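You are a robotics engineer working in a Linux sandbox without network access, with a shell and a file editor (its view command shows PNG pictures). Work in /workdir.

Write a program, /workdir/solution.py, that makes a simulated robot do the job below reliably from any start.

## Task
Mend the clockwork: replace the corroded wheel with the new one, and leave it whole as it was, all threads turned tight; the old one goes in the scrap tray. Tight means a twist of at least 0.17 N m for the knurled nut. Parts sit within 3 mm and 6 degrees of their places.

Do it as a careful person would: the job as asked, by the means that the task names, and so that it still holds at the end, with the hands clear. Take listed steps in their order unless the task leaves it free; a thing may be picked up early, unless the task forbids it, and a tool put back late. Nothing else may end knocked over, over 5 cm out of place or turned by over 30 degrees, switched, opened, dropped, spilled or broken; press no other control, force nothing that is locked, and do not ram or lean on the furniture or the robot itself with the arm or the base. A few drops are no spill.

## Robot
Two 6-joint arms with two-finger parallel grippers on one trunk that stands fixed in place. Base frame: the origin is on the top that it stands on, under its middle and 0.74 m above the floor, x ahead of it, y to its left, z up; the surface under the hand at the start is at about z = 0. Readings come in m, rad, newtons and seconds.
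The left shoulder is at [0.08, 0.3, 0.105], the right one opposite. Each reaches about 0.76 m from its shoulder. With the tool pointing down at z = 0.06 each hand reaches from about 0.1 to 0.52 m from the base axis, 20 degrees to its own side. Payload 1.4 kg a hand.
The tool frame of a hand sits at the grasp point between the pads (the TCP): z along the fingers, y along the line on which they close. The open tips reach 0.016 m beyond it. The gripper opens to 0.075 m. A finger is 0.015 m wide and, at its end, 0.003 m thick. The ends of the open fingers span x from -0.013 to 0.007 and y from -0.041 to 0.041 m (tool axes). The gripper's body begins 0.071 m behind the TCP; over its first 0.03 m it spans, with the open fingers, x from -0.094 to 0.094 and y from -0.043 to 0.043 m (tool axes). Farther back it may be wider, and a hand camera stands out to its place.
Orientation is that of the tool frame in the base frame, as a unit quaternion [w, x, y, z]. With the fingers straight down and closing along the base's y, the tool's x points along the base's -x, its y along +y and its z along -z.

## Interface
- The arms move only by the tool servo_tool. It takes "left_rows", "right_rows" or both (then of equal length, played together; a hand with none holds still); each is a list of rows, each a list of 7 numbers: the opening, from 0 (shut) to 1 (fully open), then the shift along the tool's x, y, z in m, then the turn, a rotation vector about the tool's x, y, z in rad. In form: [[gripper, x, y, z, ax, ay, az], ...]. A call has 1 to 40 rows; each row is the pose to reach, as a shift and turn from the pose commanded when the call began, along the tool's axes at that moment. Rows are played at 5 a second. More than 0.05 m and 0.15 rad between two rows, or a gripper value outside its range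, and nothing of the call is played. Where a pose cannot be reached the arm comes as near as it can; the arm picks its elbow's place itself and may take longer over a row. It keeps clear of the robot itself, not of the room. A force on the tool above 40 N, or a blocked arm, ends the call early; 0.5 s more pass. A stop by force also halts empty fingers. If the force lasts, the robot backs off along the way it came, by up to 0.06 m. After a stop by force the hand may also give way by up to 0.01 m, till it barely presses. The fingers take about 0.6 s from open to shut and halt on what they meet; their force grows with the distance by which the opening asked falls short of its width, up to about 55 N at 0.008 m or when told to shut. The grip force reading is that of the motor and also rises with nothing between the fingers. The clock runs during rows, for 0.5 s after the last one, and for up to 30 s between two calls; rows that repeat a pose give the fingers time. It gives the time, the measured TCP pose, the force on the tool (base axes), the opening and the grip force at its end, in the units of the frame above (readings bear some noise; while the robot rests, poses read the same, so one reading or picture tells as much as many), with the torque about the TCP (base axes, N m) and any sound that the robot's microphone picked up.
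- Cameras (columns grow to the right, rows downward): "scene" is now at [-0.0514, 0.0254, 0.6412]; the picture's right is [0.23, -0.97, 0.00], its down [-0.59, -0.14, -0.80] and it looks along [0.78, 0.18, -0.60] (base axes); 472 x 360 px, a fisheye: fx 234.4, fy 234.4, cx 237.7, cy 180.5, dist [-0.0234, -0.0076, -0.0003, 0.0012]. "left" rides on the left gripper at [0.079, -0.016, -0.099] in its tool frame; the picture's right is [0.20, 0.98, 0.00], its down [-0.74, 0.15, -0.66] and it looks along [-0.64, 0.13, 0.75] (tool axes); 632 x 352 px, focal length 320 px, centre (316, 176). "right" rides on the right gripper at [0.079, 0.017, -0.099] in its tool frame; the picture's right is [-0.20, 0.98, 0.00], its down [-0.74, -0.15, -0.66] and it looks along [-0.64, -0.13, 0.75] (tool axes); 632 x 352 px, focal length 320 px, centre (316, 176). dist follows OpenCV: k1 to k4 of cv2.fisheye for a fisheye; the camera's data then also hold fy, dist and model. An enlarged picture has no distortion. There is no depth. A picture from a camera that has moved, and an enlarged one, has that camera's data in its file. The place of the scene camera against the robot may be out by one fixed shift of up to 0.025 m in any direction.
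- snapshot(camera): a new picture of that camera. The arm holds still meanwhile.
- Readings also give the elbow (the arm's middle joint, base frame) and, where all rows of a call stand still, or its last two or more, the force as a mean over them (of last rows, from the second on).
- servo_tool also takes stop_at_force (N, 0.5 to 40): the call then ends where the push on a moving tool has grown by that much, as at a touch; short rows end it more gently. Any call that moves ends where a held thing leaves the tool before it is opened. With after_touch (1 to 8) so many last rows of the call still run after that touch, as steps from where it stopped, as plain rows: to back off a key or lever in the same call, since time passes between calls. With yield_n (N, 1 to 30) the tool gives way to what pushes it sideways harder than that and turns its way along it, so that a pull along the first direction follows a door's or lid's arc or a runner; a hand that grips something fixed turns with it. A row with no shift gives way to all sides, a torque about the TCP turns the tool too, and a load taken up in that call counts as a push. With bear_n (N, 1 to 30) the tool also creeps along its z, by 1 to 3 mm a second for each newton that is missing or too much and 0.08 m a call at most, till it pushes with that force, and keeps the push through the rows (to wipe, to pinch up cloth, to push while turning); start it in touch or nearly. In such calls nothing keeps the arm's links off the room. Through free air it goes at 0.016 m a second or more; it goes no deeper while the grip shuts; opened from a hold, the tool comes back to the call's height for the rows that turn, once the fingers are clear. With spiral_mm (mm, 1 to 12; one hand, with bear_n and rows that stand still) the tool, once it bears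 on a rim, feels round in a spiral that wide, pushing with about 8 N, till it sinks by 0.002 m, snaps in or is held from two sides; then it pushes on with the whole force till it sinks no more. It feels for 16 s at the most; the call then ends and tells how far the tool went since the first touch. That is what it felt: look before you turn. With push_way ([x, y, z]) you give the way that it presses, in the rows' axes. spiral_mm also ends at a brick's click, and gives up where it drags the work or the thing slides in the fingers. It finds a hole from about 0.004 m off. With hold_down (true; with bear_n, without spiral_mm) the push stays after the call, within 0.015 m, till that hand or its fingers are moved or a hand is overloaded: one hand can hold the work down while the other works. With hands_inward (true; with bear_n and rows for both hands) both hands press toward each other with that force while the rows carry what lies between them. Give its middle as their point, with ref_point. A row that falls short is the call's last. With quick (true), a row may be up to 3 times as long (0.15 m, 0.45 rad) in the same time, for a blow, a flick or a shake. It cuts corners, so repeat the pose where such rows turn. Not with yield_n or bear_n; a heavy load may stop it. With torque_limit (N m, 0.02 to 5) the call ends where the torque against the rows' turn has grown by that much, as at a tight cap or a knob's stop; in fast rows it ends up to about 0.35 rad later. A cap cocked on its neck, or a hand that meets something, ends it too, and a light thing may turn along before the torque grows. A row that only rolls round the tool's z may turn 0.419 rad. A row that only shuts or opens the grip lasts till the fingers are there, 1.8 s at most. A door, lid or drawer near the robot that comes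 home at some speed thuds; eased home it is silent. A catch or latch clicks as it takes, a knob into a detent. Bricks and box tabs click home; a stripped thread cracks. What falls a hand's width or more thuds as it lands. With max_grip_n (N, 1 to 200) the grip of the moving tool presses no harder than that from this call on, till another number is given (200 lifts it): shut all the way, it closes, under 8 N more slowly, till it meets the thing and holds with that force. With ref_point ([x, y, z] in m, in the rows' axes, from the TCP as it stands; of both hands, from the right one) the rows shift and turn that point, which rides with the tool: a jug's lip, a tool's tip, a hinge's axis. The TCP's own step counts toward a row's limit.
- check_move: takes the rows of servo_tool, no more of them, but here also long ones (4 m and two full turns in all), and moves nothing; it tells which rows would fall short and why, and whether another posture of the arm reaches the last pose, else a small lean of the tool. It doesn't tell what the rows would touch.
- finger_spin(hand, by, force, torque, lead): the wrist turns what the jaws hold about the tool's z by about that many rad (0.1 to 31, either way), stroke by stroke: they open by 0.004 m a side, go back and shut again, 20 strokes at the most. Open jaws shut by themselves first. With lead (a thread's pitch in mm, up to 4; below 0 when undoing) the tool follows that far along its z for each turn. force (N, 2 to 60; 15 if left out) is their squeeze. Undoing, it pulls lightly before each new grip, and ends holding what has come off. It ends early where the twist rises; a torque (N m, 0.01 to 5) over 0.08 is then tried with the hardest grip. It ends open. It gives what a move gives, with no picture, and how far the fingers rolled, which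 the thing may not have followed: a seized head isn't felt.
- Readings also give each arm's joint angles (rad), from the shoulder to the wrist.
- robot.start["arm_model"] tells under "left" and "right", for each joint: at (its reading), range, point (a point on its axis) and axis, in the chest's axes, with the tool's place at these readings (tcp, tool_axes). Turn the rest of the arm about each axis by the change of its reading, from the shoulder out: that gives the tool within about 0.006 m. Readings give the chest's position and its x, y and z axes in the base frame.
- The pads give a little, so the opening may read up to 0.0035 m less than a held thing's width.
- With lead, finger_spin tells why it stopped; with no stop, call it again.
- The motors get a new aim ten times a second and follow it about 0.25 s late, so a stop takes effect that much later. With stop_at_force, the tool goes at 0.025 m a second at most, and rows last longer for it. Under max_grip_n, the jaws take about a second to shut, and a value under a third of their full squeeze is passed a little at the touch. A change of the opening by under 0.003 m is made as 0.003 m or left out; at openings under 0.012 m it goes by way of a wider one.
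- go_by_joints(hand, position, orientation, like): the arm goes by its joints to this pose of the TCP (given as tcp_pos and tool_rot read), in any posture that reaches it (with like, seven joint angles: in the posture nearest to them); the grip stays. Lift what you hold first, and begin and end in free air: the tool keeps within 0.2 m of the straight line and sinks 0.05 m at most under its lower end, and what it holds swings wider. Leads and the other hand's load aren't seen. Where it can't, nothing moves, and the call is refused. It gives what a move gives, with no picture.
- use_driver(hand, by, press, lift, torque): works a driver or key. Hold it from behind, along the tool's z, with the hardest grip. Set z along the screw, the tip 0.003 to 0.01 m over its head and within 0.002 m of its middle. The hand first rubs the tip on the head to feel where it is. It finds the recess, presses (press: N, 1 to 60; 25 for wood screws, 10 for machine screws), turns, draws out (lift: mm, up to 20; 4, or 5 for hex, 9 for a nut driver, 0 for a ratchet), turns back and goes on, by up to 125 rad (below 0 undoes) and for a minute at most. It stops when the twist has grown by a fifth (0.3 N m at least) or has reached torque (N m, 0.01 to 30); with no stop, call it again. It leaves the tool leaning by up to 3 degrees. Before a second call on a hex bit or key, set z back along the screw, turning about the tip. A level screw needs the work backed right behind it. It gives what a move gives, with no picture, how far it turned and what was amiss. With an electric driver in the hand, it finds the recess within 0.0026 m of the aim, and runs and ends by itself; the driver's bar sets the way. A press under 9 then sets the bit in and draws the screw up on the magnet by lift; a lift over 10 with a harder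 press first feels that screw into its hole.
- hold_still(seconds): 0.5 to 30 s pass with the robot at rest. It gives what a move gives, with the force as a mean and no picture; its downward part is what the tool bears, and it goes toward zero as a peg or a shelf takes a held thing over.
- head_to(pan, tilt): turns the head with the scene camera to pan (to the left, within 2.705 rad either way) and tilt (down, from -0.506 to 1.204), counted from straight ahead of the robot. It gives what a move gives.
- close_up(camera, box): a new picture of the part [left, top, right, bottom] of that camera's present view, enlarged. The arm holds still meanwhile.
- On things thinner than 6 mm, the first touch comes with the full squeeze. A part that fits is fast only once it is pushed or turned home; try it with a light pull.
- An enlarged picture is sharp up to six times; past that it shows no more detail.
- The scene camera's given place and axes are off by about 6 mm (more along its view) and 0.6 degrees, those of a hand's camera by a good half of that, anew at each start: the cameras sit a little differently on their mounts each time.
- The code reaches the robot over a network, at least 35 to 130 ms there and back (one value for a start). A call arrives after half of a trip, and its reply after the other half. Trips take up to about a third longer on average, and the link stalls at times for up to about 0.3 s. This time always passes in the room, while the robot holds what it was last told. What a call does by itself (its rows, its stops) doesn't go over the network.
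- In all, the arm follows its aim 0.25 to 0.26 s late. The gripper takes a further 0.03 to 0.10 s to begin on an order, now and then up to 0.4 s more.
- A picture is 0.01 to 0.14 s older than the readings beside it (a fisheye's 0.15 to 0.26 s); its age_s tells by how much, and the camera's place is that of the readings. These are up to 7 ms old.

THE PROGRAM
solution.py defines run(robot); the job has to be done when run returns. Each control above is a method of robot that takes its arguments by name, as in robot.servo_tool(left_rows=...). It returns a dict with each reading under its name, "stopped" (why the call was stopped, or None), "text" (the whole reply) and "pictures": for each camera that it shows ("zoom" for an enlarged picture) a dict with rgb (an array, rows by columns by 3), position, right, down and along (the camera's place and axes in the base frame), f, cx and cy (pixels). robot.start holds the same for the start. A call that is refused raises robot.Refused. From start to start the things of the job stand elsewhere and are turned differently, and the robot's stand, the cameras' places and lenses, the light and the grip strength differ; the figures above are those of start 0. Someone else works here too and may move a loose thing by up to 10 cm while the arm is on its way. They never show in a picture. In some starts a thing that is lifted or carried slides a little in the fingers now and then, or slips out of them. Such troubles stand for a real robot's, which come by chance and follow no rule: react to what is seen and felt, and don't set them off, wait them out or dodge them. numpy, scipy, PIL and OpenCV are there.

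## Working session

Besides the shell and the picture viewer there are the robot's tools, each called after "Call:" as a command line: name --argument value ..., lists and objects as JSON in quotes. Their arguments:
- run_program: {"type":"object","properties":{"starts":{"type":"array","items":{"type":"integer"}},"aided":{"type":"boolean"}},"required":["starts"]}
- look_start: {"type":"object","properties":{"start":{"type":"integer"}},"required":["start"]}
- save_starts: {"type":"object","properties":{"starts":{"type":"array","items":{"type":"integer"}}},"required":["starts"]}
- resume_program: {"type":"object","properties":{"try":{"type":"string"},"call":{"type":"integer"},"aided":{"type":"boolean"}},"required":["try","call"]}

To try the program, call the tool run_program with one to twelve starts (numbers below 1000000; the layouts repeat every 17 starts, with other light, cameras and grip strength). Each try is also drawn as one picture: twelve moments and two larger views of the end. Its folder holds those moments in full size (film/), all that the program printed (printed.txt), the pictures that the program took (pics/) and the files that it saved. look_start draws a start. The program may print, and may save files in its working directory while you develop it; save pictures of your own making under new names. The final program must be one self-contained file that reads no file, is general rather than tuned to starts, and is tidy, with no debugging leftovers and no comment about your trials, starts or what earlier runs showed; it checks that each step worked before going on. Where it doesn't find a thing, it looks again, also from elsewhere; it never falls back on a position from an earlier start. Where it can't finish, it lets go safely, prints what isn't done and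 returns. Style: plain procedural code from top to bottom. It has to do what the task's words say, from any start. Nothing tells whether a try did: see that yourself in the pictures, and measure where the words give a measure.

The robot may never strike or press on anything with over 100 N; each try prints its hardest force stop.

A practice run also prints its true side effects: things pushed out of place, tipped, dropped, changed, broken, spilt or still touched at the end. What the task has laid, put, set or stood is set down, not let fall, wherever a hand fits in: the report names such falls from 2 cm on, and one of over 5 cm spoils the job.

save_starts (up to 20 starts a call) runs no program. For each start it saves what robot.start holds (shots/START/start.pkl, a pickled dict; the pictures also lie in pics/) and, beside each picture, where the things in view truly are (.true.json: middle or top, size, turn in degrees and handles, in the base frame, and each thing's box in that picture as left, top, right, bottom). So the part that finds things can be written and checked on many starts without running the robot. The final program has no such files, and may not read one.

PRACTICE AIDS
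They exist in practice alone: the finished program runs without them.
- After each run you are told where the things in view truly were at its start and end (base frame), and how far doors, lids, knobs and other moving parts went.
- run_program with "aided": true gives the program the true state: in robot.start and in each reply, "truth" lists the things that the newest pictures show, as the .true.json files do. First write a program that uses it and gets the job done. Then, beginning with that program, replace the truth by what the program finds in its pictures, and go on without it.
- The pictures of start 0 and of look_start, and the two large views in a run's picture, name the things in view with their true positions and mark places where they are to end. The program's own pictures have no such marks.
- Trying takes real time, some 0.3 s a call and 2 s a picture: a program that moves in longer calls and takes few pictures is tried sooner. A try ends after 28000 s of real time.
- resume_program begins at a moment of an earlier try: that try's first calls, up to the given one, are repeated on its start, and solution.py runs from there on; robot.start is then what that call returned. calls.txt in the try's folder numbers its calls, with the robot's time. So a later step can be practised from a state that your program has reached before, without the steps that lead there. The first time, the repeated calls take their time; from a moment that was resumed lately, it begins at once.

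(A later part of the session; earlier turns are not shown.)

```bash
cd /workdir/dev; cat arm.py scene.py
```

```text
# ---------------------------------------------------------------- the arms

JOINTS = [0, 1, 3, 4, 5, 6]
ARM = {}
WORLD = {}


class Mishap(Exception):
    """A step did not work out."""


def need(thing, complaint):
    if thing is None or thing is False or thing is np.False_:
        raise Mishap(complaint)
    return thing


def tool_reading(reply, hand):
    return frame(reply[hand + "_tcp_pos"], Rotation.from_quat(np.roll(reply[hand + "_tool_rot"], -1)).as_matrix())


def take_readings(reply):
    for hand, arm in ARM.items():
        q = np.array(reply[hand + "_joint angles"])[JOINTS]
        moved = np.abs(q - arm["q"])
        if moved.max() > 0.002:
            arm["P"][:6, :6] += np.diag(np.minimum(0.0015 + 0.03 * moved, 0.006) ** 2)
        arm.update(q=q, read=tool_reading(reply, hand), width=reply[hand + "_grip_width"],
                   force=np.array(reply[hand + "_wrist_force"]), moment=np.array(reply[hand + "_moment"]))
    return reply


def set_up_arms(start):
    for hand in ("left", "right"):
        model, chest = start["arm_model"][hand], np.array(start["chest position"])
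        home = frame(model["tcp"] + chest, Rotation.from_matrix(np.array(model["tool_axes"]).T).as_matrix())
        pic = start["pictures"][hand]
        mount = inv(tool_reading(start, hand)) @ view_of(pic)["pose"]
        ARM[hand] = {"at": np.array(model["at"])[JOINTS], "range": np.array(model["range"])[JOINTS],
                     "point": np.array(model["point"])[JOINTS] + chest, "axis": unit(np.array(model["axis"])[JOINTS]),
                     "home": home, "side": 1 if hand == "left" else -1, "resting": False, "known": False, "q": np.array(model["at"])[JOINTS], "grip": 1.0, "aim": tool_reading(start, hand),
                     "told mount": mount, "mount": mount, "error": np.zeros(9),
                     "lens": (pic["f"], np.array([pic["cx"], pic["cy"]]), pic["rgb"].shape[:2]),
                     "P": np.diag(np.r_[np.radians([1.5, 1.2, 1.2, 2, 2, 2]), 0.011, 0.011, 0.002] ** 2)}
    take_readings(start)


def forward(hand, q):
    """Pose of the tool at the joint angles q, and its Jacobian in base axes."""
    arm = ARM[hand]
    T, points, axes = np.eye(4), [], []
    for point, axis, angle in zip(arm["point"], arm["axis"], q - arm["at"]):
        points.append(apply(T, point))
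        axes.append(T[:3, :3] @ axis)
        R = rot(axis * angle)
        T = T @ frame(point - R @ point, R)
    T = T @ arm["home"]
    return T, np.vstack([np.cross(axes, T[:3, 3] - points).T, np.transpose(axes)])


def true_tool(hand, read=None):
    """Where the tool truly is: its reading, corrected by the learnt joint offsets and base shift."""
    arm = ARM[hand]
    q, error = arm["q"], arm["error"]
    return (frame(error[6:]) @ forward(hand, q + error[:6])[0] @ inv(forward(hand, q)[0])
            @ (arm["read"] if read is None else read))


def joints_for(hand, W, margin=0.02):
    """Joint readings that truly bring the tool to W, or None if it is out of reach."""
    arm = ARM[hand]
    W = frame(-arm["error"][6:]) @ W
    d = W[:3, 3] - arm["point"][0]
    bearing = np.arctan2(d[1], d[0])
    twisted = (np.arctan2(-W[0, 1], W[1, 1]) - bearing + np.pi) % (2 * np.pi) - np.pi
    q = arm["at"].copy()
    q[0], q[5] = bearing * arm["axis"][0][2], np.clip(twisted * np.sign(arm["axis"][5][2]), -2, 2)
    lo, hi = arm["range"][:, 0] + margin + arm["error"][:6], arm["range"][:, 1] - margin + arm["error"][:6]
    lo[2] = 0.35
    scale = np.array([1, 1, 1, 0.2, 0.2, 0.2])
    for _ in range(25):
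        T, J = forward(hand, q)
        e = np.r_[W[:3, 3] - T[:3, 3], rotvec(W[:3, :3] @ T[:3, :3].T)] * scale
        if np.linalg.norm(e) < 2e-5:
            return q - arm["error"][:6]
        J = J * scale[:, None]
        step = np.linalg.solve(J.T @ J + 1e-5 * np.eye(6), J.T @ e)
        q = np.clip(q + step * min(1.0, 0.5 / np.abs(step).max()), lo, hi)
    return None


def reading_for(hand, W):
    """The reading at which the tool truly stands at W, for a W near its present pose."""
    arm = ARM[hand]
    q = arm["q"].copy()
    offset = inv(forward(hand, q)[0]) @ arm["read"]
    goal = frame(-arm["error"][6:]) @ W @ inv(offset)
    for _ in range(8):
        T, J = forward(hand, q + arm["error"][:6])
        e = np.r_[goal[:3, 3] - T[:3, 3], rotvec(goal[:3, :3] @ T[:3, :3].T)]
        q = q + np.linalg.solve(J.T @ J + 1e-6 * np.eye(6), J.T @ e)
    return forward(hand, q)[0] @ offset


def pointing(p, yaw, lean=0.0):
    """Tool pose at p, fingers down, camera looking toward yaw, finger tips leant that way by lean."""
    return frame(p, rot((0, 0, yaw)) @ rot((0, np.pi - lean, 0)))


def hold_here(robot, hand, reply):
    """Send the tool to where it is, so that its aim is known again."""
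    ARM[hand]["aim"] = ARM[hand]["read"]
    take_readings(robot.go_by_joints(hand=hand, position=list(map(float, reply[hand + "_tcp_pos"])),
                                     orientation=list(map(float, reply[hand + "_tool_rot"])),
                                     like=list(map(float, reply[hand + "_joint angles"]))))


def play(robot, hand, poses, grips=None, **options):
    """Send the tool through these poses (as readings), one row each."""
    arm = ARM[hand]
    grips = [arm["grip"]] * len(poses) if grips is None else grips
    rows = [[float(g), *map(float, untwist(inv(arm["aim"]) @ W))] for g, W in zip(grips, poses)]
    reply = take_readings(robot.servo_tool(**{hand + "_rows": rows}, **options))
    arm.update(aim=arm["read"] if reply["stopped"] else poses[-1], grip=grips[-1])
    if "out of reach" in reply["text"]:
        hold_here(robot, hand, reply)
        raise Mishap("the arm fell short")
    need(not reply["stopped"] or "torque_limit" in options, "the arm was stopped")
    return reply


def between(A, B, step=0.03, turn=0.13):
    d = untwist(inv(A) @ B)
    n = int(max(1, np.ceil(np.linalg.norm(d[:3]) / step), np.ceil(np.linalg.norm(d[3:]) / turn)))
    return [A @ twist(d * i / n) for i in range(1, n + 1)]


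def move(robot, hand, W, step=0.03, width=None, **options):
    """Straight move to the true pose W nearby."""
    poses = between(ARM[hand]["aim"], reading_for(hand, W), step)
    return play(robot, hand, poses, None if width is None else [width / 0.075] * len(poses), **options)


def swing(robot, hand, W, width=None):
    """Longer move through free air to the true pose W, joint by joint at an even height."""
    arm = ARM[hand]
    q0, q1 = arm["q"], need(joints_for(hand, W, 0.0), "out of reach")
    A, B = forward(hand, q0)[0], forward(hand, q1)[0]
    path = [forward(hand, q0 + t * (q1 - q0))[0] for t in np.linspace(0, 1, 41)]
    for t, T in zip(np.linspace(0, 1, 41), path):
        T[2, 3] = max(T[2, 3], A[2, 3] + t * (B[2, 3] - A[2, 3]))
    d = np.array([untwist(inv(a) @ b) for a, b in zip(path, path[1:])])
    cost = np.r_[0, np.cumsum(np.maximum(np.linalg.norm(d[:, :3], axis=1) / 0.04,
                                         np.linalg.norm(d[:, 3:], axis=1) / 0.24))]
    n = int(np.ceil(cost[-1] + 1e-6))
    poses = []
    for c in np.linspace(0, cost[-1], n + 1)[1:]:
        i = min(np.searchsorted(cost, c, side="right") - 1, 39)
        poses.append(path[i] @ twist(d[i] * (c - cost[i]) / max(cost[i + 1] - cost[i], 1e-9)))
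    for i in range(0, len(poses), 40):
        part = poses[i:i + 40]
        reply = play(robot, hand, part, None if width is None else [width / 0.075] * len(part), quick=True)
    return reply


def set_grip(robot, hand, width, rows=1, **options):
    return play(robot, hand, [ARM[hand]["aim"]] * rows, [width / 0.075] * rows, **options)


# ---------------------------------------------------------------- looking with a hand

def blank(view, Q):
    """Mark what lies behind these points, given in the camera's frame, as not seen."""
    cv2.fillConvexPoly(view["free"], cv2.convexHull(np.round(pixels(view, Q)).astype(np.int32)), 0)


def look(robot, hand, point=None, size=None):
    """A picture of the hand's camera, enlarged to a field of that size round a point if a size is given."""
    arm = ARM[hand]
    if size is None:
        view = view_of(robot.snapshot(camera=hand)["pictures"][hand])
    else:
        f, centre, (h, w) = arm["lens"]
        Q = apply(inv(true_tool(hand) @ arm["mount"]), point)
        half = np.array([w, h]) / h * np.clip(f * size / Q[2], h / 6, h) / 2
        u = np.clip(Q[:2] / Q[2] * f + centre, half, (w, h) - half)
        box = [float(x) for x in (*(u - half), *(u + half))]
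        view = view_of(robot.close_up(camera=hand, box=box)["pictures"]["zoom"])
    view["read"] = view["pose"] @ inv(arm["told mount"])
    for hull in finger_hulls(arm["width"]):
        blank(view, apply(inv(arm["mount"]), hull))
    view["free"] = cv2.erode(view["free"], np.ones((5, 5), np.uint8))
    return view


def camera_pose(hand, view):
    return true_tool(hand, view["read"]) @ ARM[hand]["mount"]


def calibrate_camera(hand, pic):
    """Find from the outline of the open fingers how the camera truly sits on the hand."""
    arm = ARM[hand]
    found = fit(view_of(pic), [(shape([finger_edges(0.075)]), np.eye(4))], inv(arm["told mount"]),
                spread(0.004, 0.01), tries=24)
    arm["mount"] = inv(found["pose"])
    return found["score"]


def movement_parts():
    return [(SHAPE["stand"], np.eye(4))] + [(SHAPE[name], B) for name, B in WORLD["fitted"].items()]


def held_part(hand):
    if hand not in WORLD["held"]:
        return []
    name, B = WORLD["held"][hand]
    return [(SHAPE[name], inv(ARM[hand]["mount"]) @ B)]


def error_jacobian(hand, S):
    """How the pose S, as the hand's camera sees it, twists with the arm's errors."""
    T, J = forward(hand, ARM[hand]["q"] + ARM[hand]["error"][:6])
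    J = np.c_[J, np.eye(6, 3)]
    J[:3] += np.cross(J[3:].T, S[:3, 3] - T[:3, 3] - ARM[hand]["error"][6:]).T
    return -np.kron(np.eye(2), S[:3, :3].T) @ J


def sight_stand(hand, view):
    """Learn the arm's present error from where the stand shows in its camera. False if it doesn't show."""
    arm, S = ARM[hand], WORLD["stand"]
    G = error_jacobian(hand, S)
    T0 = inv(camera_pose(hand, view)) @ S
    for extra, tries in ((0.0, 6 if arm["known"] else 150), (1.0, 100)):
        P = arm["P"] + extra * np.diag(np.r_[np.radians(np.full(6, 0.7)), 0.005, 0.005, 0.0005] ** 2)
        C = G @ P @ G.T
        found = fit(view, movement_parts(), T0, C, held_part(hand), tries)
        if found["score"] > 0.52:
            break
    trace("stand", hand, view, found, movement_parts(), held_part(hand), T0)
    if found["score"] < 0.45 or found["count"] < 30:
        return False
    K = P @ G.T @ np.linalg.inv(C)
    for _ in range(4):
        arm["error"] = arm["error"] + K @ untwist(inv(S) @ camera_pose(hand, view) @ found["pose"])
    arm.update(P=P - K @ (C - found["cov"]) @ K.T, known=True)
    return True


def fit_part(view, name, T0, C, others=(), tries=6):
    """Fit a part that is expected at T0 in the camera's frame; if it fits poorly, try it turned about its axis."""
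    parts = [(SHAPE[name], np.eye(4))]
    found = fit(view, parts, T0, C, others, tries)
    if found["score"] < 0.6:
        found = max(found, fit(view, parts, T0, C, others, max(tries // 2, 60 // len(SHAPE[name]["turns"])), SHAPE[name]["turns"]),
                    key=lambda found: found["merit"])
    trace(name, "", view, found, parts, others, T0)
    return found


def in_axes(C, R):
    """The covariance C of a pose, given along the axes of a frame that is turned by R."""
    return np.kron(np.eye(2), R.T) @ C @ np.kron(np.eye(2), R)


def field(name):
    return None if name == "bridge" else 2.4 * SHAPE[name]["radius"] + 0.004


def gripping(hand):
    return abs(ARM[hand]["width"] - SHAPE[WORLD["held"][hand][0]]["width"] + 0.0013) < 0.0035


def sight_held(robot, hand):
    """See how the part sits between the fingers."""
    arm, (name, B) = ARM[hand], WORLD["held"][hand]
    need(gripping(hand), "it is not in the fingers")
    view = look(robot, hand, apply(true_tool(hand) @ B, (0, 0, 0.01)), field(name))
    for slid in (1, 4):
        C = in_axes(spread(np.array([0.0012 * slid, 0.0007, 0.0012 * slid]), (1, 2.5 * slid, 3)), B[:3, :3])
        found = fit_part(view, name, inv(arm["mount"]) @ B, C, tries=4 * slid ** 2)
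        if found["score"] > 0.55:
            break
    need(found["score"] > 0.45, "it doesn't show in the fingers")
    WORLD["held"][hand] = name, arm["mount"] @ found["pose"]
    return view


def sight_part(robot, hand, name, P, shift, tilt):
    """Where a part that is expected at P, give or take that shift and tilt, stands for this hand, or None."""
    size = None if name == "bridge" else field(name) + 4 * shift
    view = look(robot, hand, apply(P, (0, 0, 0.01)), size)
    camera = camera_pose(hand, view)
    others = [(part, inv(camera) @ WORLD["stand"] @ B) for part, B in movement_parts()[1:] if part is not SHAPE[name]]
    C = spread(np.array([shift, shift, 0.6 * shift]), (tilt, tilt, 4))
    found = fit_part(view, name, inv(camera) @ P, C, others, 6 if shift < 0.004 else 40)
    return camera @ found["pose"] if found["score"] > 0.5 and found["count"] > 25 else None


# ---------------------------------------------------------------- the table as the head sees it

CELL = 0.0016
GRID = np.stack(np.meshgrid(np.arange(0.02, 0.57, CELL), np.arange(-0.54, 0.66, CELL), indexing="ij"), -1)


def top_view(views, z):
    """The pictures laid on the level plane at height z, each cell from the picture that has it nearest its middle."""
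    P = np.dstack([GRID, np.full(GRID.shape[:2], z)])
    rgb, best = np.zeros(P.shape, np.uint8), np.ones(P.shape[:2])
    for view in views:
        u = pixels(view, apply(inv(view["pose"]), P)).astype(np.float32)
        off = np.abs(2 * u / (np.array(view["free"].shape[::-1]) - 1) - 1).max(2)
        off[cv2.remap(view["free"], u[..., 0], u[..., 1], cv2.INTER_NEAREST) == 0] = 1
        rgb[off < best] = cv2.remap(view["rgb"], u[..., 0], u[..., 1], cv2.INTER_LINEAR)[off < best]
        best = np.minimum(best, off)
    return rgb


def edge_maps(rgb):
    """For 12 directions, how clearly an edge of the top view runs that way at each cell."""
    grad = gradients(rgb, 0.7)
    total = grad[..., 0] + grad[..., 2] + 1e-12
    clear = total / (total + 0.035 ** 2)
    maps = []
    for a in np.arange(12) * np.pi / 12:
        across = grad @ np.float32([np.cos(a) ** 2, -np.sin(2 * a), np.sin(a) ** 2])
        maps.append(cv2.GaussianBlur(clear * (across / total) ** 6 - 0.2 * clear, (0, 0), 0.8))
    return maps


def scan(views, E, yaws, count):
    """The likeliest places (x, y, yaw) on the table for the level edges E."""
    stride = 1 if len(yaws) == 1 else 2
    level = np.round(E[:, 2] / 0.012)
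    maps = {k: [np.pad(m, 90) for m in edge_maps(top_view(views, E[level == k, 2].mean()))] for k in set(level)}
    h, w = GRID.shape[:2]
    best, turn = np.full(GRID[::stride, ::stride, 0].shape, -1.0), np.zeros(GRID[::stride, ::stride, 0].shape)
    for yaw in yaws:
        cells = np.round(E[:, :3] @ rot((0, 0, yaw)).T / CELL).astype(int) + 90
        ways = np.round((np.arctan2(E[:, 4], E[:, 3]) + yaw) * 12 / np.pi).astype(int) % 12
        score = np.zeros(best.shape, np.float32)
        for (i, j, _), way, k in zip(cells, ways, level):
            score += maps[k][way][i:i + h:stride, j:j + w:stride]
        turn[score > best] = yaw
        best = np.maximum(best, score)
    places = []
    for _ in range(count):
        i = np.unravel_index(best.argmax(), best.shape)
        p = GRID[::stride, ::stride][i]
        places.append((*p, turn[i], best[i] / len(E)))
        best[np.linalg.norm(GRID[::stride, ::stride] - p, axis=2) < 0.02] = -1
    return places


def tray_in(views):
    """Pose of the floor of the red scrap tray, or None."""
    rgb = top_view(views, 0.016).astype(np.float32)
    r, g, b = np.moveaxis(rgb + 10, 2, 0)
    red = (r > 1.7 * g) & (g - b < 0.25 * (r - b))
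    area = cv2.blur(np.float32(1.4 * red - 0.4 * rgb.any(2)), (int(0.115 / CELL),) * 2)
    return flat(*GRID[area > area.max() - 0.005].mean(0), 0.004) if area.max() > 0.3 else None


def bare_table(views):
    """Mask of the cells where the table is bare."""
    rgb = top_view(views, 0.0)
    colour = cv2.GaussianBlur(np.log(rgb.astype(np.float32) + 10), (0, 0), 1.5)
    tint = colour - colour.mean(2, keepdims=True)
    grad = gradients(rgb, 1.0)
    bare = (np.linalg.norm(tint - np.median(tint, (0, 1)), axis=2) < 0.15) & (grad[..., 0] + grad[..., 2] < 0.08 ** 2)
    bare = cv2.erode((bare & rgb.any(2)).astype(np.uint8), np.ones((5, 5), np.uint8))
    _, label, stats, _ = cv2.connectedComponentsWithStats(bare, connectivity=4)
    return (bare > 0) & (stats[label, cv2.CC_STAT_AREA] * CELL ** 2 > 0.03)
```

```bash
cd /workdir/dev; cat plan.py; cat dbg.py full.py ed.py
```

```text
# ---------------------------------------------------------------- choosing a hand, a grip and a place

TRAVEL_Z = 0.14
LEANS = (0.0, 0.15, 0.3, 0.45)


def wrapped(angle):
    return (angle + np.pi) % (2 * np.pi) - np.pi


def yaw_of(T):
    return np.arctan2(T[1, 0], T[0, 0])


def heading(W):
    """The way that the camera of a tool at W looks."""
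    return np.arctan2(-W[0, 1], W[1, 1])


def from_base(hand, p):
    return np.asarray(p)[..., :2] - ARM[hand]["point"][0][:2]


def bearing(hand, p):
    return np.arctan2(*from_base(hand, p)[::-1])


def raised(W, by):
    return frame((0, 0, by)) @ W


def seat(name):
    return WORLD["stand"] @ frame(SEAT[name])


def on_stand(P):
    return (np.abs(apply(inv(WORLD["stand"]), P[:3, 3])[:2]) < (0.11, 0.06)).all()


def clearance(name, P):
    """How far a part that stands at P has to rise to be free."""
    return SHAPE[name]["pin"] + 0.006 if on_stand(P) else 0.03


def overhead(hand, W, z=TRAVEL_Z, margin=0.04):
    """The pose W at height z, leant outward as little as the arm needs to reach it, or None."""
    x, y = unit(from_base(hand, W[:3, 3]))
    for lean in np.arange(0, 0.65, 0.1):
        H = frame((W[0, 3], W[1, 3], z), rot((y * lean, -x * lean, 0)) @ W[:3, :3])
        if hand in WORLD["held"] and WORLD["held"][hand][0] == "bridge":
            H = raised(H, 0.1 * abs((H @ WORLD["held"][hand][1])[2, 0]))
        if joints_for(hand, H, margin) is not None:
            return H
    return None


def in_the_way(name, P):
    """Points on top of the movement that the gripper has to clear when it holds that part at P."""
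    if not on_stand(P):
        points = np.vstack([oblong(0.11, 0.06, 0.027, 20, 10), oblong(0.1, 0.027, 0.098, 20, 5)])[:, :3]
    else:
        points = np.vstack([apply(B, ring(r, top, x, y, 16)[:, :3]) for part, B in movement_parts()
                            for x, y, r, _, top, _ in part["cyls"]])
        points = points[np.linalg.norm(points[:, :2] - SEAT[name][:2], axis=1) > SHAPE[name]["radius"] + 0.002]
    return apply(WORLD["stand"], points)


def touches(W, width, points):
    x, y, z = apply(inv(W), points).T
    up = 0.018 - z
    fingers = (up > 0) & (x < 0.012) & (x > -0.0135 - 0.87 * up) & (np.abs(y) < width / 2 + 0.007 + 0.35 * up)
    return (fingers | ((z < -0.063) & (np.abs(x) < 0.105) & (np.abs(y) < 0.055))).any()


def cramped(hand, W):
    """Whether a low tool at W would meet the foot of its own arm or the trunk."""
    p = W[:3, 3] - ARM[hand]["error"][6:]
    aside = ARM[hand]["side"] * wrapped(heading(W) - bearing(hand, p))
    foot = 0.105 if 0.5 < aside < 1.0 else 0.16 if abs(aside) > 0.75 else 0.19
    trunk = 0.115 if -0.1 < aside < 1.0 else 0.15
    return p[2] < 0.09 and (np.linalg.norm(from_base(hand, p)) < foot or np.linalg.norm(p[:2]) < trunk)


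def usual_hold(name, lean, side=0.0):
    """Pose of a part in the tool's frame when it is taken with that lean."""
    return inv(pointing((0, 0, SHAPE[name]["pad"] + 0.004 * lean), side, lean) @ frame((0.002, 0, -0.01)))


def tool_for(hand, name, P, B, margin=0.04):
    """A tool pose within reach at which the part, held at B, stands at P, or None. Round parts may spin."""
    ahead = bearing(hand, P[:3, 3]) - heading(P @ inv(B))
    points = in_the_way(name, P)
    spins = np.roll([0, 0.4, -0.4, 0.8, -0.8, 1.2, -1.2, 1.6, -1.6], -(0, 3, 4, 1, 2, 5)[WORLD["attempt"] % 6])
    for spin in [0.0] if name == "bridge" else ahead + spins * ARM[hand]["side"]:
        W = P @ flat(0, 0, 0, spin) @ inv(B)
        if (not cramped(hand, W) and not touches(W, SHAPE[name]["width"] + 0.014, points)
                and all(joints_for(hand, raised(W, up), margin) is not None for up in (clearance(name, P), 0))
                and overhead(hand, W) is not None):
            return W
    return None


def choose_grip(name, places):
    """A hand and a hold with which the part can stand at all these places, or None."""
    far = {hand: max(np.linalg.norm(from_base(hand, P[:3, 3])) for P in places) for hand in ARM}
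    for lean in LEANS:
        for hand in sorted(far, key=far.get):
            for side in (np.pi / 2, -np.pi / 2) if name == "bridge" else (0.0,):
                B = usual_hold(name, lean, side)
                if far[hand] < 0.52 and all(tool_for(hand, name, P, B, 0.09) is not None for P in places):
                    return hand, B
    return None


def footprint(name):
    """Circles (x, radius) that cover a part."""
    if name == "bridge":
        return [(0.0, 0.04)] + [(x, 0.014) for x in (-0.09, -0.065, -0.04, 0.04, 0.065, 0.09)]
    return [(0.0, SHAPE[name]["radius"])]


def free_place(hand, name, B, near):
    """A place on the bare table, close to the point near, where this hand can set the part down, or None."""
    local = apply(inv(WORLD["stand"]), np.dstack([GRID, np.zeros(GRID.shape[:2])]))
    bare = WORLD["bare"] & ((np.abs(local[..., 0]) > 0.115) | (np.abs(local[..., 1]) > 0.065))
    for other, P in WORLD["loose"].items():
        for x, r in footprint(other):
            bare &= np.linalg.norm(GRID - apply(P, (x, 0, 0))[:2], axis=2) > r
    room = cv2.distanceTransform(np.pad(bare, 1).astype(np.uint8), cv2.DIST_L2, 5)[1:-1, 1:-1] * CELL
    spots = GRID[::6, ::6].reshape(-1, 2)
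    out = from_base(hand, spots)
    radius, options = np.linalg.norm(out, axis=1), []
    for turn in (0, 0.5, -0.5, 1, -1, 1.5, -1.5) if name == "bridge" else (0,):
        yaw = np.arctan2(out[:, 1], out[:, 0]) + turn - heading(inv(B))
        gap = np.full(len(spots), 1.0)
        for x, r in footprint(name):
            i, j = np.round((spots + x * np.c_[np.cos(yaw), np.sin(yaw)] - GRID[0, 0]) / CELL).astype(int).T
            gap = np.minimum(gap, room[np.clip(i, 0, len(room) - 1), np.clip(j, 0, room.shape[1] - 1)] - r)
        cost = (np.linalg.norm(spots - near[:2], axis=1) + 6 * np.maximum(0.035 - gap, 0) + 0.02 * abs(turn)
                + 2 * np.maximum(np.abs(radius - 0.28) - 0.08, 0) + 3 * np.maximum(spots[:, 0] - 0.37, 0))
        ok = (gap > 0.016) & (radius > 0.2) & (radius < 0.44) & (np.linalg.norm(spots, axis=1) > 0.17)
        options += list(np.c_[cost, spots, yaw][ok])
    for _, x, y, yaw in sorted(options, key=lambda option: option[0])[:600]:
        if tool_for(hand, name, flat(x, y, 0, yaw), B, 0.12) is not None:
            return flat(x, y, 0, yaw)
    return None


def nut_grip(name, hands=("left", "right")):
    """The hand, the lean and the range of headings that give the longest strokes on a nut."""
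    P, best = seat(name), (0.0, None)
    for hand in hands:
        ahead = bearing(hand, P[:3, 3])
        far = np.linalg.norm(from_base(hand, P[:3, 3]))
        for lean in LEANS if far < 0.52 else ():
            span = 0.0
            while span < 1.99 and all(joints_for(hand, nut_pose(name, ahead + s, lean, 0.008), 0.05) is not None
                                      for s in (span + 0.1, -span - 0.1)):
                span += 0.1
            if span - lean - far > best[0] and tool_for(hand, name, P, usual_hold(name, lean), 0.07) is not None:
                best = (span - lean - far, (hand, lean, ahead - span, ahead + span))
            if span > 1.7:
                break
    return best[1]


def nut_pose(name, yaw, lean, rise):
    return flat(*seat(name)[:3, 3] + (0, 0, rise), yaw) @ inv(usual_hold(name, lean))


import pickle, time, os
np.set_printoptions(precision=4, suppress=True, linewidth=170)
DBG = {"n": 0, "f": open("trace.txt", "w"), "log": [], "t": 0}


def say(*a):
    print("[%d %.0fs]" % (len(DBG["log"]), DBG["t"]), *a, file=DBG["f"], flush=True)


def trace(tag, hand, view, found, parts, others, T0):
    DBG["n"] += 1
    im = view["rgb"].copy()
    im[view["free"] == 0] = im[view["free"] == 0] // 2 + np.array([0, 0, 50], np.uint8)
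    E = seen_edges(view, parts, found["pose"], others)
    for p in pixels(view, apply(found["pose"], E[:, :3])):
        cv2.circle(im, tuple(np.round(p * 16).astype(int)), 10, (255, 0, 0), -1, cv2.LINE_AA, 4)
    cv2.putText(im, "%s %.2f" % (tag, found["score"]), (3, 28), 0, 0.45, (255, 255, 0), 1)
    cv2.imwrite("v%03d.jpg" % DBG["n"], im[:, :, ::-1], [cv2.IMWRITE_JPEG_QUALITY, 92])
    D = inv(T0) @ found["pose"]
    ref = inv(T0)[:3, 3] + 0.13 * inv(T0)[:3, 2] if tag == "stand" else np.zeros(3)
    say("v%03d" % DBG["n"], tag, hand, "s %.2f n %d" % (found["score"], found["count"]), "d", ((apply(D, ref) - ref) * 1000).round(1), np.degrees(rotvec(D[:3, :3])).round(1))
    pickle.dump({"tag": tag, "hand": hand, "call": len(DBG["log"]), "found": found, "T0": T0, "others": others, "parts": parts, "free": np.packbits(view["free"]),
                 "png": cv2.imencode(".png", view["rgb"])[1], "pic": DBG.get("pic"), "ARM": ARM, "WORLD": WORLD}, open("v%03d.pkl" % DBG["n"], "wb"))


class Log:
    def __init__(s, robot):
        s.r = robot; s.start = robot.start; s.Refused = robot.Refused

    def __getattr__(s, name):
        f = getattr(s.r, name)

        def g(**k):
            t = time.time(); r = f(**k)
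            rr = {a: b for a, b in r.items() if a != 'pictures'}
            rr['pictures'] = {c: {a: b for a, b in p.items() if a != 'rgb'} for c, p in r.get('pictures', {}).items()}
            if rr['pictures']: DBG["pic"] = list(rr['pictures'].values())[0]
            DBG["log"].append((len(DBG["log"]) + 1, name, k, rr, time.time() - t)); DBG["t"] = r.get("time_s", DBG["t"])
            if r["stopped"]: say("STOPPED", name, r["stopped"])
            extra = [l for l in r["text"].split("\n") if not l.startswith(("left_", "right_", "time_s", "chest", "head pan", "left joints", "right joints"))]
            if extra and name not in ("snapshot", "close_up"): say(name, " | ".join(extra))
            return r
        return g


def state(hand, tag=""):
    a = ARM[hand]; W = true_tool(hand)
    say(tag, hand, "stand-frame", (apply(inv(WORLD["stand"]), W[:3, 3]) * 1000).round(1), "lag", ((a["read"] - a["aim"])[:3, 3] * 1000).round(1),
        "tilt", np.degrees(W[:2, 2]).round(1), "q6 %.2f" % a["q"][5], "F", a["force"], "M", a["moment"], "w", a["width"])


def checkpoint(name):
    pickle.dump((ARM, WORLD), open("ck_%d_%s.pkl" % (len(DBG["log"]), name), "wb"))


def restore(path):
    a, w = pickle.load(open(path, "rb")); ARM.update(a); WORLD.update(w)


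def run(robot):
    try:
        main(Log(robot))
    finally:
        pickle.dump(DBG["log"], open("log.pkl", "wb"))


def restore_v(robot, path):
    d = pickle.load(open(path, "rb")); ARM.update(d["ARM"]); WORLD.update(d["WORLD"])
    if "left_tcp_pos" in robot.start:
        take_readings(robot.start)
        for a in ARM.values(): a["aim"] = a["read"]; a["grip"] = a["width"] / 0.075


def main(robot):
    begin(robot)
    for k, (step, name) in enumerate(STEPS):
        checkpoint("s%d" % k)
        say("=====", step.__name__, name)
        try:
            persist(robot, step, name)
        except Mishap:
            print("GAVE UP", name); return
    for hand in ARM:
        rest(robot, hand)
    print("done at %.0f s" % DBG["t"])
class F:
    def __init__(s,n): s.n='/workdir/dev/'+n; s.s=open(s.n).read()
    def rep(s,a,b):
        assert s.s.count(a)==1,(s.n,s.s.count(a),a)
        s.s=s.s.replace(a,b); s.save()
    def cut(s,a,b,new):
        i=s.s.index(a); j=s.s.index(b,i+1) if b else len(s.s); s.s=s.s[:i]+new+s.s[j:]; s.save()
    def save(s): open(s.n,'w').write(s.s)
```

```bash
cd /workdir/dev; sed -n 1,420p job.py
```

```text
# ---------------------------------------------------------------- going about

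def rise(robot, hand):
    W = true_tool(hand)
    if W[2, 3] < TRAVEL_Z - 0.006:
        move(robot, hand, need(overhead(hand, W, margin=0.0), "no way up"))


def rest(robot, hand):
    """Fold an arm out to its side."""
    if not ARM[hand]["resting"]:
        rise(robot, hand)
        way = 1.4 * ARM[hand]["side"]
        x, y = ARM[hand]["point"][0][:2] + 0.19 * np.array([np.cos(way), np.sin(way)])
        swing(robot, hand, pointing((x, y, 0.155), way))
        ARM[hand]["resting"] = True


def travel(robot, hand, W, width=None, z=TRAVEL_Z):
    """Bring the tool over the pose W, with the other arm out of the way."""
    rest(robot, "right" if hand == "left" else "left")
    rise(robot, hand)
    ARM[hand]["resting"] = False
    swing(robot, hand, need(overhead(hand, W, z, 0.02), "out of reach"), width)


def lag(hand):
    """How far the tool is from where it was sent, which tells how hard it presses."""
    return (ARM[hand]["read"] - ARM[hand]["aim"])[:3, 3]


def nudge(robot, hand, shift, turn=(0, 0, 0), about=(0, 0, 0), **options):
    """Send the tool on from where it was last sent, by a shift and a turn about a point."""
    D = frame(np.add(about, shift), rot(turn)) @ frame(np.negative(about))
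    return move(robot, hand, D @ true_tool(hand, ARM[hand]["aim"]), **options)


def trim(robot, hand, W):
    """Make up for what the soft arm falls short of the pose W."""
    for _ in range(3):
        short = (W - true_tool(hand))[:3, 3]
        if not 0.001 < np.linalg.norm(short) < 0.008 or np.linalg.norm(lag(hand)) > 0.007:
            break
        nudge(robot, hand, 0.8 * short)


# ---------------------------------------------------------------- searching with the head

def head_zoom(robot, point, size):
    pic = WORLD["lens"]
    Q = apply(inv(WORLD["head"] @ view_of(pic)["pose"]), point)
    half = max(pic["f"] * size / 2 / np.linalg.norm(Q), 30)
    u = unit(Q[:2]) * np.arccos(unit(Q)[2]) * pic["f"] + (pic["cx"], pic["cy"])
    u = np.clip(u, half, np.array(pic["rgb"].shape[1::-1]) - half)
    box = [float(x) for x in (*(u - half), *(u + half))]
    view = view_of(robot.close_up(camera="scene", box=box)["pictures"]["zoom"])
    view["pose"] = WORLD["head"] @ view["pose"]
    return view


def survey(robot):
    """With both arms out of the way, enlarged pictures of the whole table."""
    for hand in ARM:
        rest(robot, hand)
    robot.head_to(pan=0.0, tilt=0.95)
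    WORLD["lens"] = robot.snapshot(camera="scene")["pictures"]["scene"]
    return [head_zoom(robot, (x, y, 0), 0.43) for x in (0.19, 0.39) for y in (-0.33, 0.03, 0.39)]


def find_stand(robot, views):
    """Find the stand, and from its size in the picture how high the head's camera truly is."""
    E = [oblong(0.0999, 0.0499, 0.0267, 16, 8), oblong(0.1101, 0.0598, 0.0215, 12, 6)]
    if "bridge" in WORLD["fitted"]:
        E += [oblong(0.0999, 0.0119, 0.085, 12, 1), ring(0.026, 0.098, n=20)]
    for x, y, yaw, _ in scan(views, np.vstack(E), np.arange(0, np.pi, 0.04), 3):
        view = head_zoom(robot, (x, y, 0.05), 0.27)
        S = flat(x, y, 0, yaw)
        ray = np.r_[unit(apply(inv(S), view["pose"][:3, 3])), 0, 0, 0]
        C = spread(0.005, (0.8, 0.8, 2.5)) + 0.018 ** 2 * np.outer(ray, ray)
        found = fit(view, movement_parts(), inv(view["pose"]) @ S, C, tries=24, turns=(0, np.pi))
        trace("head stand", "", view, found, movement_parts(), (), inv(view["pose"]) @ S)
        if found["score"] > 0.45:
            S = view["pose"] @ found["pose"]
            WORLD.update(stand=flat(*S[:2, 3], 0, yaw_of(S)), head=raised(WORLD["head"], -S[2, 3]))
            for view in views:
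                view["pose"] = raised(view["pose"], -S[2, 3])
            return True
    return False


def is_corroded(view, T):
    u = np.round(pixels(view, apply(T, ring(0.026, 0.011)[:, :3]))).astype(int)
    u = np.clip(u, 0, np.array(view["free"].shape[::-1]) - 1)
    r, g, _ = np.median(view["rgb"][u[:, 1], u[:, 0]], 0)
    return g > 1.15 * r


def find_part(robot, views, name):
    """Search the table for a part. Its pose, or None."""
    if name == "bridge":
        places = scan(views, SHAPE[name]["edges"][::2], np.arange(0, np.pi, 0.04), 3)
    else:
        places = scan(views, ring(SHAPE[name]["radius"] - 0.001, 0.011), [0], 8)
    best = (0.42, None)
    for x, y, yaw, _ in places:
        if any(np.hypot(x - P[0, 3], y - P[1, 3]) < 0.015 for other, P in WORLD["loose"].items() if other != "tray"):
            continue
        P = flat(x, y, 0, yaw)
        view = head_zoom(robot, (x, y, 0.01), field(name) or 0.26)
        ray = np.r_[unit(apply(inv(P), view["pose"][:3, 3])), 0, 0, 0]
        C = spread(0.002, (6, 6, 4)) + 0.008 ** 2 * np.outer(ray, ray)
        found = fit_part(view, name, inv(view["pose"]) @ P, C, tries=12)
        P = view["pose"] @ found["pose"]
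        if name == "new wheel" and is_corroded(view, found["pose"]):
            continue
        if found["score"] > best[0]:
            best = (found["score"], P)
        if best[0] > 0.6:
            break
    return best[1]


def search(robot, name=None):
    """Look over the table for the stand, the tray, the bare places and that part."""
    for _ in range(2):
        views = survey(robot)
        if not find_stand(robot, views):
            continue
        WORLD["bare"] = bare_table(views)
        tray = tray_in(views)
        if tray is not None:
            WORLD["loose"]["tray"] = tray
        if name is None:
            return
        WORLD["loose"].pop(name, None)
        P = find_part(robot, views, name)
        say("search", name, None if P is None else untwist(P), "stand", untwist(WORLD["stand"]), "tray", None if tray is None else tray[:2, 3])
        if P is not None:
            WORLD["loose"][name] = P
            return
    raise Mishap("it is nowhere to be seen")


# ---------------------------------------------------------------- taking and setting down

def meet_stand(robot, hand):
    """Let a hand that has not seen the stand yet have a look at the whole of it."""
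    if not ARM[hand]["known"]:
        S = WORLD["stand"]
        yaw = yaw_of(S) + np.pi / 2
        yaw += np.pi * (np.cos(yaw - bearing(hand, S[:3, 3])) < 0)
        out = from_base(hand, S[:3, 3])
        p = S[:2, 3] - 0.035 * np.array([np.cos(yaw), np.sin(yaw)]) - unit(out) * max(np.linalg.norm(out) - 0.4, 0)
        travel(robot, hand, pointing((*p, 0), yaw), None, 0.16)
        check_stand(robot, hand)


def check_stand(robot, hand, view=None):
    if not sight_stand(hand, view or look(robot, hand)):
        WORLD["in doubt"] = True
        raise Mishap("the stand is not where it was")


def opening(name):
    return SHAPE[name]["width"] + 0.014


def reach_fitted(robot, hand, name, W):
    """Bring the open fingers round a part of the movement."""
    meet_stand(robot, hand)
    travel(robot, hand, W, opening(name))
    check_stand(robot, hand)
    move(robot, hand, raised(W, 0.018))
    check_stand(robot, hand)
    move(robot, hand, W, 0.01)
    check_stand(robot, hand)
    trim(robot, hand, W)


def reach_loose(robot, hand, name, B):
    """Bring the open fingers round a loose part, looking at it again and again on the way down."""
    P = WORLD["loose"].pop(name)
    W = need(tool_for(hand, name, P, B), "out of reach")
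    travel(robot, hand, W, opening(name))
    for shift, tilt, height in ((0.012, 5, 0.045), (0.003, 3, 0.02), (0.002, 2, 0.0)):
        P = need(sight_part(robot, hand, name, P, shift, tilt), "it is not where it was")
        W = need(tool_for(hand, name, P, B, 0.02), "out of reach")
        move(robot, hand, raised(W, height), 0.02 if height else 0.01)
    seen = need(sight_part(robot, hand, name, P, 0.002, 2), "it is not where it was")
    trim(robot, hand, frame((seen - P)[:3, 3]) @ W)
    return seen


def lift(robot, hand, name, P):
    """Shut the fingers on the part at P and draw it off."""
    set_grip(robot, hand, 0)
    WORLD["fitted"].pop(name, None)
    WORLD["held"][hand] = name, inv(true_tool(hand)) @ P
    state(hand, "shut on " + name)
    nudge(robot, hand, (0, 0, clearance(name, P) + 0.003), step=0.01)
    sight_held(robot, hand)
    rise(robot, hand)


def take(robot, name, goals):
    """Pick a part up, with a hand that can also bring it to the goals if there is one."""
    P = WORLD["loose"][name] if name in WORLD["loose"] else WORLD["stand"] @ WORLD["fitted"][name]
    if name in NUTS and goals:
        hand, lean, _, _ = need(nut_grip(name), "out of reach")
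        grip = (hand, usual_hold(name, lean)) if tool_for(hand, name, P, usual_hold(name, lean), 0.09) is not None else None
    else:
        grip = choose_grip(name, [P] + goals)
    hand, B = need(grip or choose_grip(name, [P]), "out of reach")
    say("take", name, hand, untwist(B))
    if name in WORLD["fitted"]:
        reach_fitted(robot, hand, name, tool_for(hand, name, P, B))
    else:
        if np.linalg.norm(from_base(hand, WORLD["stand"][:3, 3])) < 0.5:
            meet_stand(robot, hand)
        P = reach_loose(robot, hand, name, B)
    lift(robot, hand, name, P)
    return hand


def let_go(robot, hand):
    """Ease the pressure, open the fingers and draw them up. Returns where the part was left."""
    name, B = WORLD["held"][hand]
    P = true_tool(hand) @ B
    nudge(robot, hand, 0.6 * lag(hand))
    set_grip(robot, hand, opening(name))
    del WORLD["held"][hand]
    nudge(robot, hand, (0, 0, 0.025), step=0.013)
    return P


def set_down(robot, hand, P):
    """Stand the held part at P on the table or in the tray."""
    name, B = WORLD["held"][hand]
    travel(robot, hand, need(tool_for(hand, name, P, B), "out of reach"))
    sight_held(robot, hand)
    W = need(tool_for(hand, name, P, WORLD["held"][hand][1], 0.02), "out of reach")
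    move(robot, hand, raised(W, 0.016))
    move(robot, hand, raised(W, -0.004), 0.007)
    for _ in range(6):
        state(hand, "down")
        if lag(hand)[2] > 0.005:
            break
        nudge(robot, hand, (0, 0, -0.003))
    need(lag(hand)[2] > 0.004, "nothing to stand it on")
    P = let_go(robot, hand)
    WORLD["loose"][name] = need(sight_part(robot, hand, name, P, 0.003, 3), "it is not where it was set down")
    say("set down", name, untwist(WORLD["loose"][name]))


def park(robot, hand):
    name, B = WORLD["held"][hand]
    set_down(robot, hand, need(free_place(hand, name, B, seat(name)[:3, 3]), "no room to set it down"))


def scrap(robot, hand):
    """Lay the held wheel in the scrap tray."""
    name, B = WORLD["held"][hand]
    tray = need(WORLD["loose"].get("tray"), "the tray is nowhere to be seen")
    way = bearing(hand, tray[:3, 3])
    beside = apply(flat(*tray[:3, 3], way), (-0.05, -0.13 * ARM[hand]["side"], 0))
    travel(robot, hand, pointing(beside, way), z=0.15)
    view = look(robot, hand)
    blank(view, apply(inv(ARM[hand]["mount"]) @ B, ring(0.032, 0.01)[:, :3]))
    view["pose"] = camera_pose(hand, view)
    seen = tray_in([view])
    say("tray", tray[:2, 3], None if seen is None else seen[:2, 3]); cv2.imwrite("tray.jpg", top_view([view], 0.016)[::-1, ::-1, ::-1])
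    if seen is None or np.linalg.norm((seen - tray)[:3, 3]) > 0.035:
        search(robot)
        raise Mishap("the tray is not where it was")
    set_down(robot, hand, seen)
    P = WORLD["loose"][name]
    need(np.linalg.norm((P - seen)[:2, 3]) < 0.025 and P[2, 2] > 0.98, "it does not lie flat in the tray")


# ---------------------------------------------------------------- fitting a part on its pins

def shrunk(v, by):
    return unit(v) * max(np.linalg.norm(v) - by, 0)


def misfit(hand, goal):
    """Where the held part is, the level shift and the turn that put it over the goal, and how far its holes are off."""
    name, B = WORLD["held"][hand]
    now = true_tool(hand) @ B
    shift = (goal - now)[:3, 3] * (1, 1, 0)
    turn = np.r_[shrunk(np.cross(now[:3, 2], (0, 0, 1))[:2], 0.012), yaw_of(inv(now) @ goal) * (name == "bridge")]
    return now[:3, 3], shift, turn, np.linalg.norm(shift) + 0.07 * abs(turn[2]) + 0.03 * np.linalg.norm(turn[:2])


def watch(robot, hand):
    view = sight_held(robot, hand)
    check_stand(robot, hand, view if WORLD["held"][hand][0] == "bridge" else None)


def thread_on(robot, hand):
    """Lower the held part, steering by the pictures, till its pins have entered it."""
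    name, B = WORLD["held"][hand]
    meet_stand(robot, hand)
    travel(robot, hand, need(tool_for(hand, name, seat(name), B), "out of reach"))
    watch(robot, hand)
    B, pin = WORLD["held"][hand][1], SHAPE[name]["pin"]
    W = need(tool_for(hand, name, seat(name), B, 0.02), "out of reach")
    goal = W @ B
    move(robot, hand, raised(W, pin + 0.011), 0.02)
    free, blocked, middle = lag(hand)[2], 0, goal
    for _ in range(30):
        watch(robot, hand)
        p, shift, turn, off = misfit(hand, goal)
        above = p[2] - goal[2, 3] - pin
        say("thread", name, "above %.1f off %.1f" % (above * 1e3, off * 1e3), (shift[:2] * 1e3).round(1), np.degrees(turn).round(1), "lag", (lag(hand) * 1e3).round(1))
        if above < -0.003:
            need(off < 0.003, "it went down beside its pin")
            return goal
        if above < 0.001 and lag(hand)[2] > free + 0.0045:
            blocked += 1
            drop = (0.0, 0.002, -0.012)[(blocked - 1) % 3]
            if drop < 0:
                way = heading(W) + (0, np.pi, np.pi / 2, -np.pi / 2)[blocked // 3 % 4]
                goal = frame((0.0012 * np.cos(way), 0.0012 * np.sin(way), 0)) @ middle
        elif off < 0.0009:
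            drop = np.clip(above - 0.002, 0.004, 0.006)
        else:
            drop = np.clip(above - 0.003, 0.0, 0.005)
        nudge(robot, hand, 0.8 * shift - (0, 0, drop), 0.8 * turn, p, step=0.003)
        for _ in range(4 if off > 0.0009 or above > drop else 0):
            p, shift, turn, off = misfit(hand, goal)
            if off > 0.0005 and np.linalg.norm(lag(hand)[:2]) < 0.007:
                nudge(robot, hand, shift, turn, p)
    raise Mishap("it does not go on")


def check_seated(robot, hand, name, P):
    WORLD["fitted"][name] = inv(WORLD["stand"]) @ P
    sight_stand(hand, look(robot, hand))
    del WORLD["fitted"][name]
    P = need(sight_part(robot, hand, name, P, 0.002, 2), "it is not where it was put")
    B = inv(WORLD["stand"]) @ P
    say("seated", name, ((B[:3, 3] - SEAT[name]) * 1e3).round(1), np.degrees(B[:2, 2]).round(1))
    if np.linalg.norm(B[:3, 3] - SEAT[name]) > 0.0025 or B[2, 2] < np.cos(0.09):
        WORLD["loose"][name] = P
        raise Mishap("it is not on its seat")
    WORLD["fitted"][name] = flat(*SEAT[name], yaw_of(B))


def put_on(robot, hand):
    """Slide the held wheel or bridge down onto its seat."""
    name = WORLD["held"][hand][0]
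    goal = thread_on(robot, hand)
    for _ in range(3):
        height = (true_tool(hand) @ WORLD["held"][hand][1] - goal)[2, 3]
        nudge(robot, hand, (0, 0, lag(hand)[2] - height - 0.006), step=0.004)
        watch(robot, hand)
        state(hand, "pressed")
        if (true_tool(hand) @ WORLD["held"][hand][1] - goal)[2, 3] < 0.0015:
            break
    check_seated(robot, hand, name, let_go(robot, hand))


# ---------------------------------------------------------------- the nuts

def arc(hand, name, lean, a, b, rise_a, rise_b, step):
    """Tool poses that turn a nut from the heading a to the heading b."""
    n = max(1, int(np.ceil(abs(b - a) / step)))
    poses = [nut_pose(name, a + (b - a) * t, lean, rise_a + (rise_b - rise_a) * t) for t in np.arange(1, n + 1) / n]
    return [forward(hand, need(joints_for(hand, W, -0.03), "out of reach"))[0] for W in poses]


def heading_now(hand, name):
    ahead = bearing(hand, seat(name)[:3, 3])
    return ahead + wrapped(heading(true_tool(hand, ARM[hand]["aim"])) - ahead)


def stroke(robot, hand, name, lean, a, b, rise_a, rise_b, grip):
    """Open, go back to the heading a, shut to the width grip, and turn the nut to the heading b."""
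    back = arc(hand, name, lean, heading_now(hand, name), a, rise_a, rise_a, 0.42)
    turn = arc(hand, name, lean, a, b, rise_a, rise_b, 0.42) if a != b else []
    grips = [0.035 / 0.075] * (len(back) + 2) + [grip / 0.075] * (len(turn) + 1)
    play(robot, hand, [ARM[hand]["aim"]] + back + back[-1:] * 2 + turn, grips, quick=True)


def nut_height(robot, hand, name, guess):
    """How far a nut on its stud stands above its seat."""
    WORLD["fitted"][name] = raised(frame(SEAT[name]), guess)
    check_stand(robot, hand)
    P = raised(seat(name), guess)
    view = look(robot, hand, apply(P, (0, 0, 0.01)), field(name) + 0.006)
    camera = camera_pose(hand, view)
    found = fit_part(view, name, inv(camera) @ P, spread(np.array([0.0006, 0.0006, 0.003]), 1))
    if found["score"] < 0.45:
        del WORLD["fitted"][name]
        raise Mishap("it is not on its stud")
    say("nut", ((camera @ found["pose"] - seat(name))[:3, 3] * 1e3).round(1))
    return (camera @ found["pose"] - seat(name))[2, 3]


def reach_nut(robot, name):
    """Bring the open fingers round a nut on its stud. Returns the hand, its lean and the ends of its strokes."""
    hand, lean, a, b = need(nut_grip(name), "out of reach")
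    P = WORLD["stand"] @ WORLD["fitted"][name]
    reach_fitted(robot, hand, name, need(tool_for(hand, name, P, usual_hold(name, lean)), "out of reach"))
    return hand, lean, a, b


def unscrew(robot, name):
    """Turn a nut off its stud and lift it away."""
    hand, lean, a, b = reach_nut(robot, name)
    height = nut_height(robot, hand, name, WORLD["fitted"][name][2, 3] - SEAT[name][2])
    for _ in range(30):
        up = min(height, THREAD)
        stroke(robot, hand, name, lean, a, b, up, up + 0.003, 0.0)
        height += PITCH * (b - a) / (2 * np.pi)
        state(hand, "height %.1f" % (height * 1e3))
        need(ARM[hand]["width"] > 0.02, "the fingers came off it")
```

```bash
cd /workdir/dev; sed -n 421,900p job.py
```

```text
        if height > THREAD + 0.0003:
            nudge(robot, hand, (0, 0, 0.006))
            state(hand, "pull")
            height = nut_height(robot, hand, name, THREAD + 0.003)
            if height > THREAD + 0.002:
                lift(robot, hand, name, raised(seat(name), height))
                return hand
            nudge(robot, hand, (0, 0, -0.008))
    raise Mishap("it does not come off")


def twist_felt(hand):
    return -ARM[hand]["moment"] @ ARM[hand]["read"][:3, 2]


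def tighten(robot, hand, name, lean, a, b, up):
    """Turn a nut slowly with the full grip till it is tight. False if the stroke ends before that."""
    stroke(robot, hand, name, lean, b, b, up, up, 0.0)
    reply = play(robot, hand, arc(hand, name, lean, b, a + 0.3, up, up, 0.12), torque_limit=0.13)
    way, firm = heading_now(hand, name), 0
    state(hand, "slow to %.2f of %.2f" % (way, a))
    while reply["stopped"] and way > a + 0.1:
        way -= 0.05 if twist_felt(hand) > 0.12 else 0.1
        play(robot, hand, arc(hand, name, lean, way, way, up, up, 1))
        say("torque %.2f lag %.3f" % (twist_felt(hand), rotvec((ARM[hand]["read"] @ inv(ARM[hand]["aim"]))[:3, :3])[2]))
        firm += twist_felt(hand) > 0.32
        if firm > 5 or firm > 1 and twist_felt(hand) > 0.42:
            return True
    return False


def screw_on(robot, hand):
    """Put the held nut on its stud and turn it tight."""
    name = WORLD["held"][hand][0]
    grip = need(nut_grip(name, [hand]), "out of reach")
    thread_on(robot, hand)
    nudge(robot, hand, (0, 0, min(lag(hand)[2] - 0.004, 0)))
    nudge(robot, hand, 0.6 * lag(hand))
    set_grip(robot, hand, 0.035)
    del WORLD["held"][hand]
    WORLD["fitted"][name] = raised(frame(SEAT[name]), THREAD)
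    turn_home(robot, name, *grip)


def turn_home(robot, name, hand, lean, a, b):
    """Run a nut down its stud with light strokes, then tighten it."""
    look_from, travel_down = heading_now(hand, name), PITCH * (b - a) / (2 * np.pi)
    height = WORLD["fitted"][name][2, 3] - SEAT[name][2]
    for _ in range(6):
        height = nut_height(robot, hand, name, height)
        sag = max(-lag(hand)[2], 0)
        for _ in range(int(min(height - 0.0008, 0.0045) / travel_down)):
            stroke(robot, hand, name, lean, b, a, height + sag - 0.001, height + sag - 0.0015 - travel_down, 0.0225)
            height -= travel_down
            state(hand, "fast")
        tight = height < 0.0016 and any(tighten(robot, hand, name, lean, a, b, sag) for _ in range(3))
        stroke(robot, hand, name, lean, look_from, look_from, height + sag, height + sag, 0.035)
        if tight:
            need(nut_height(robot, hand, name, 0.0) < 0.0015, "it binds before it is home")
            return
    raise Mishap("it does not get tight")


# ---------------------------------------------------------------- the job

def holder(name):
    return next((hand for hand, (held, _) in WORLD["held"].items() if held == name), None)


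def take_off(robot, name):
    if name in WORLD["loose"] and not on_stand(WORLD["loose"][name]):
        return
    hand = holder(name) or (unscrew(robot, name) if name in NUTS and name in WORLD["fitted"] else take(robot, name, []))
    park(robot, hand)


def throw_out(robot, name):
    scrap(robot, holder(name) or take(robot, name, [need(WORLD["loose"].get("tray"), "the tray is nowhere to be seen")]))


def put_back(robot, name):
    if holder(name):
        park(robot, holder(name))
    if name not in NUTS:
        put_on(robot, take(robot, name, [seat(name)]))
    elif name in WORLD["fitted"]:
        turn_home(robot, name, *reach_nut(robot, name))
    else:
        screw_on(robot, take(robot, name, [seat(name)]))


STEPS = ([(take_off, name) for name in (*NUTS, "bridge", "escape wheel", "third wheel")] + [(throw_out, "old wheel")]
         + [(put_back, name) for name in ("new wheel", "third wheel", "escape wheel", "bridge", *NUTS)])


def begin(robot):
    WORLD.update(stand=None, attempt=0, head=np.eye(4), loose={}, held={},
                 fitted={name: frame(SEAT[name]) for name in SEAT if name != "new wheel"})
    set_up_arms(robot.start)
    for hand in ARM:
        calibrate_camera(hand, robot.start["pictures"][hand])
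    search(robot, "new wheel")


def free_hands(robot):
    """Open fingers that carry nothing, lest they drag what they are shut on."""
    for hand, arm in ARM.items():
        if hand in WORLD["held"] and not gripping(hand):
            del WORLD["held"][hand]
        if hand not in WORLD["held"] and arm["grip"] < 0.35:
            set_grip(robot, hand, max(arm["width"] + 0.012, 0.028))


def persist(robot, step, name):
    """Do a step, and begin it anew from how things then are if it goes wrong."""
    for WORLD["attempt"] in range(6):
        try:
            free_hands(robot)
            lost = not (holder(name) or name in WORLD["fitted"] or name in WORLD["loose"])
            if WORLD.pop("in doubt", False) or lost:
                search(robot, name if lost else None)
            return step(robot, name)
        except (Mishap, robot.Refused) as mishap:
            print(f"{name}: {mishap}")
            say("MISHAP", name, mishap)
    raise Mishap(name)
```

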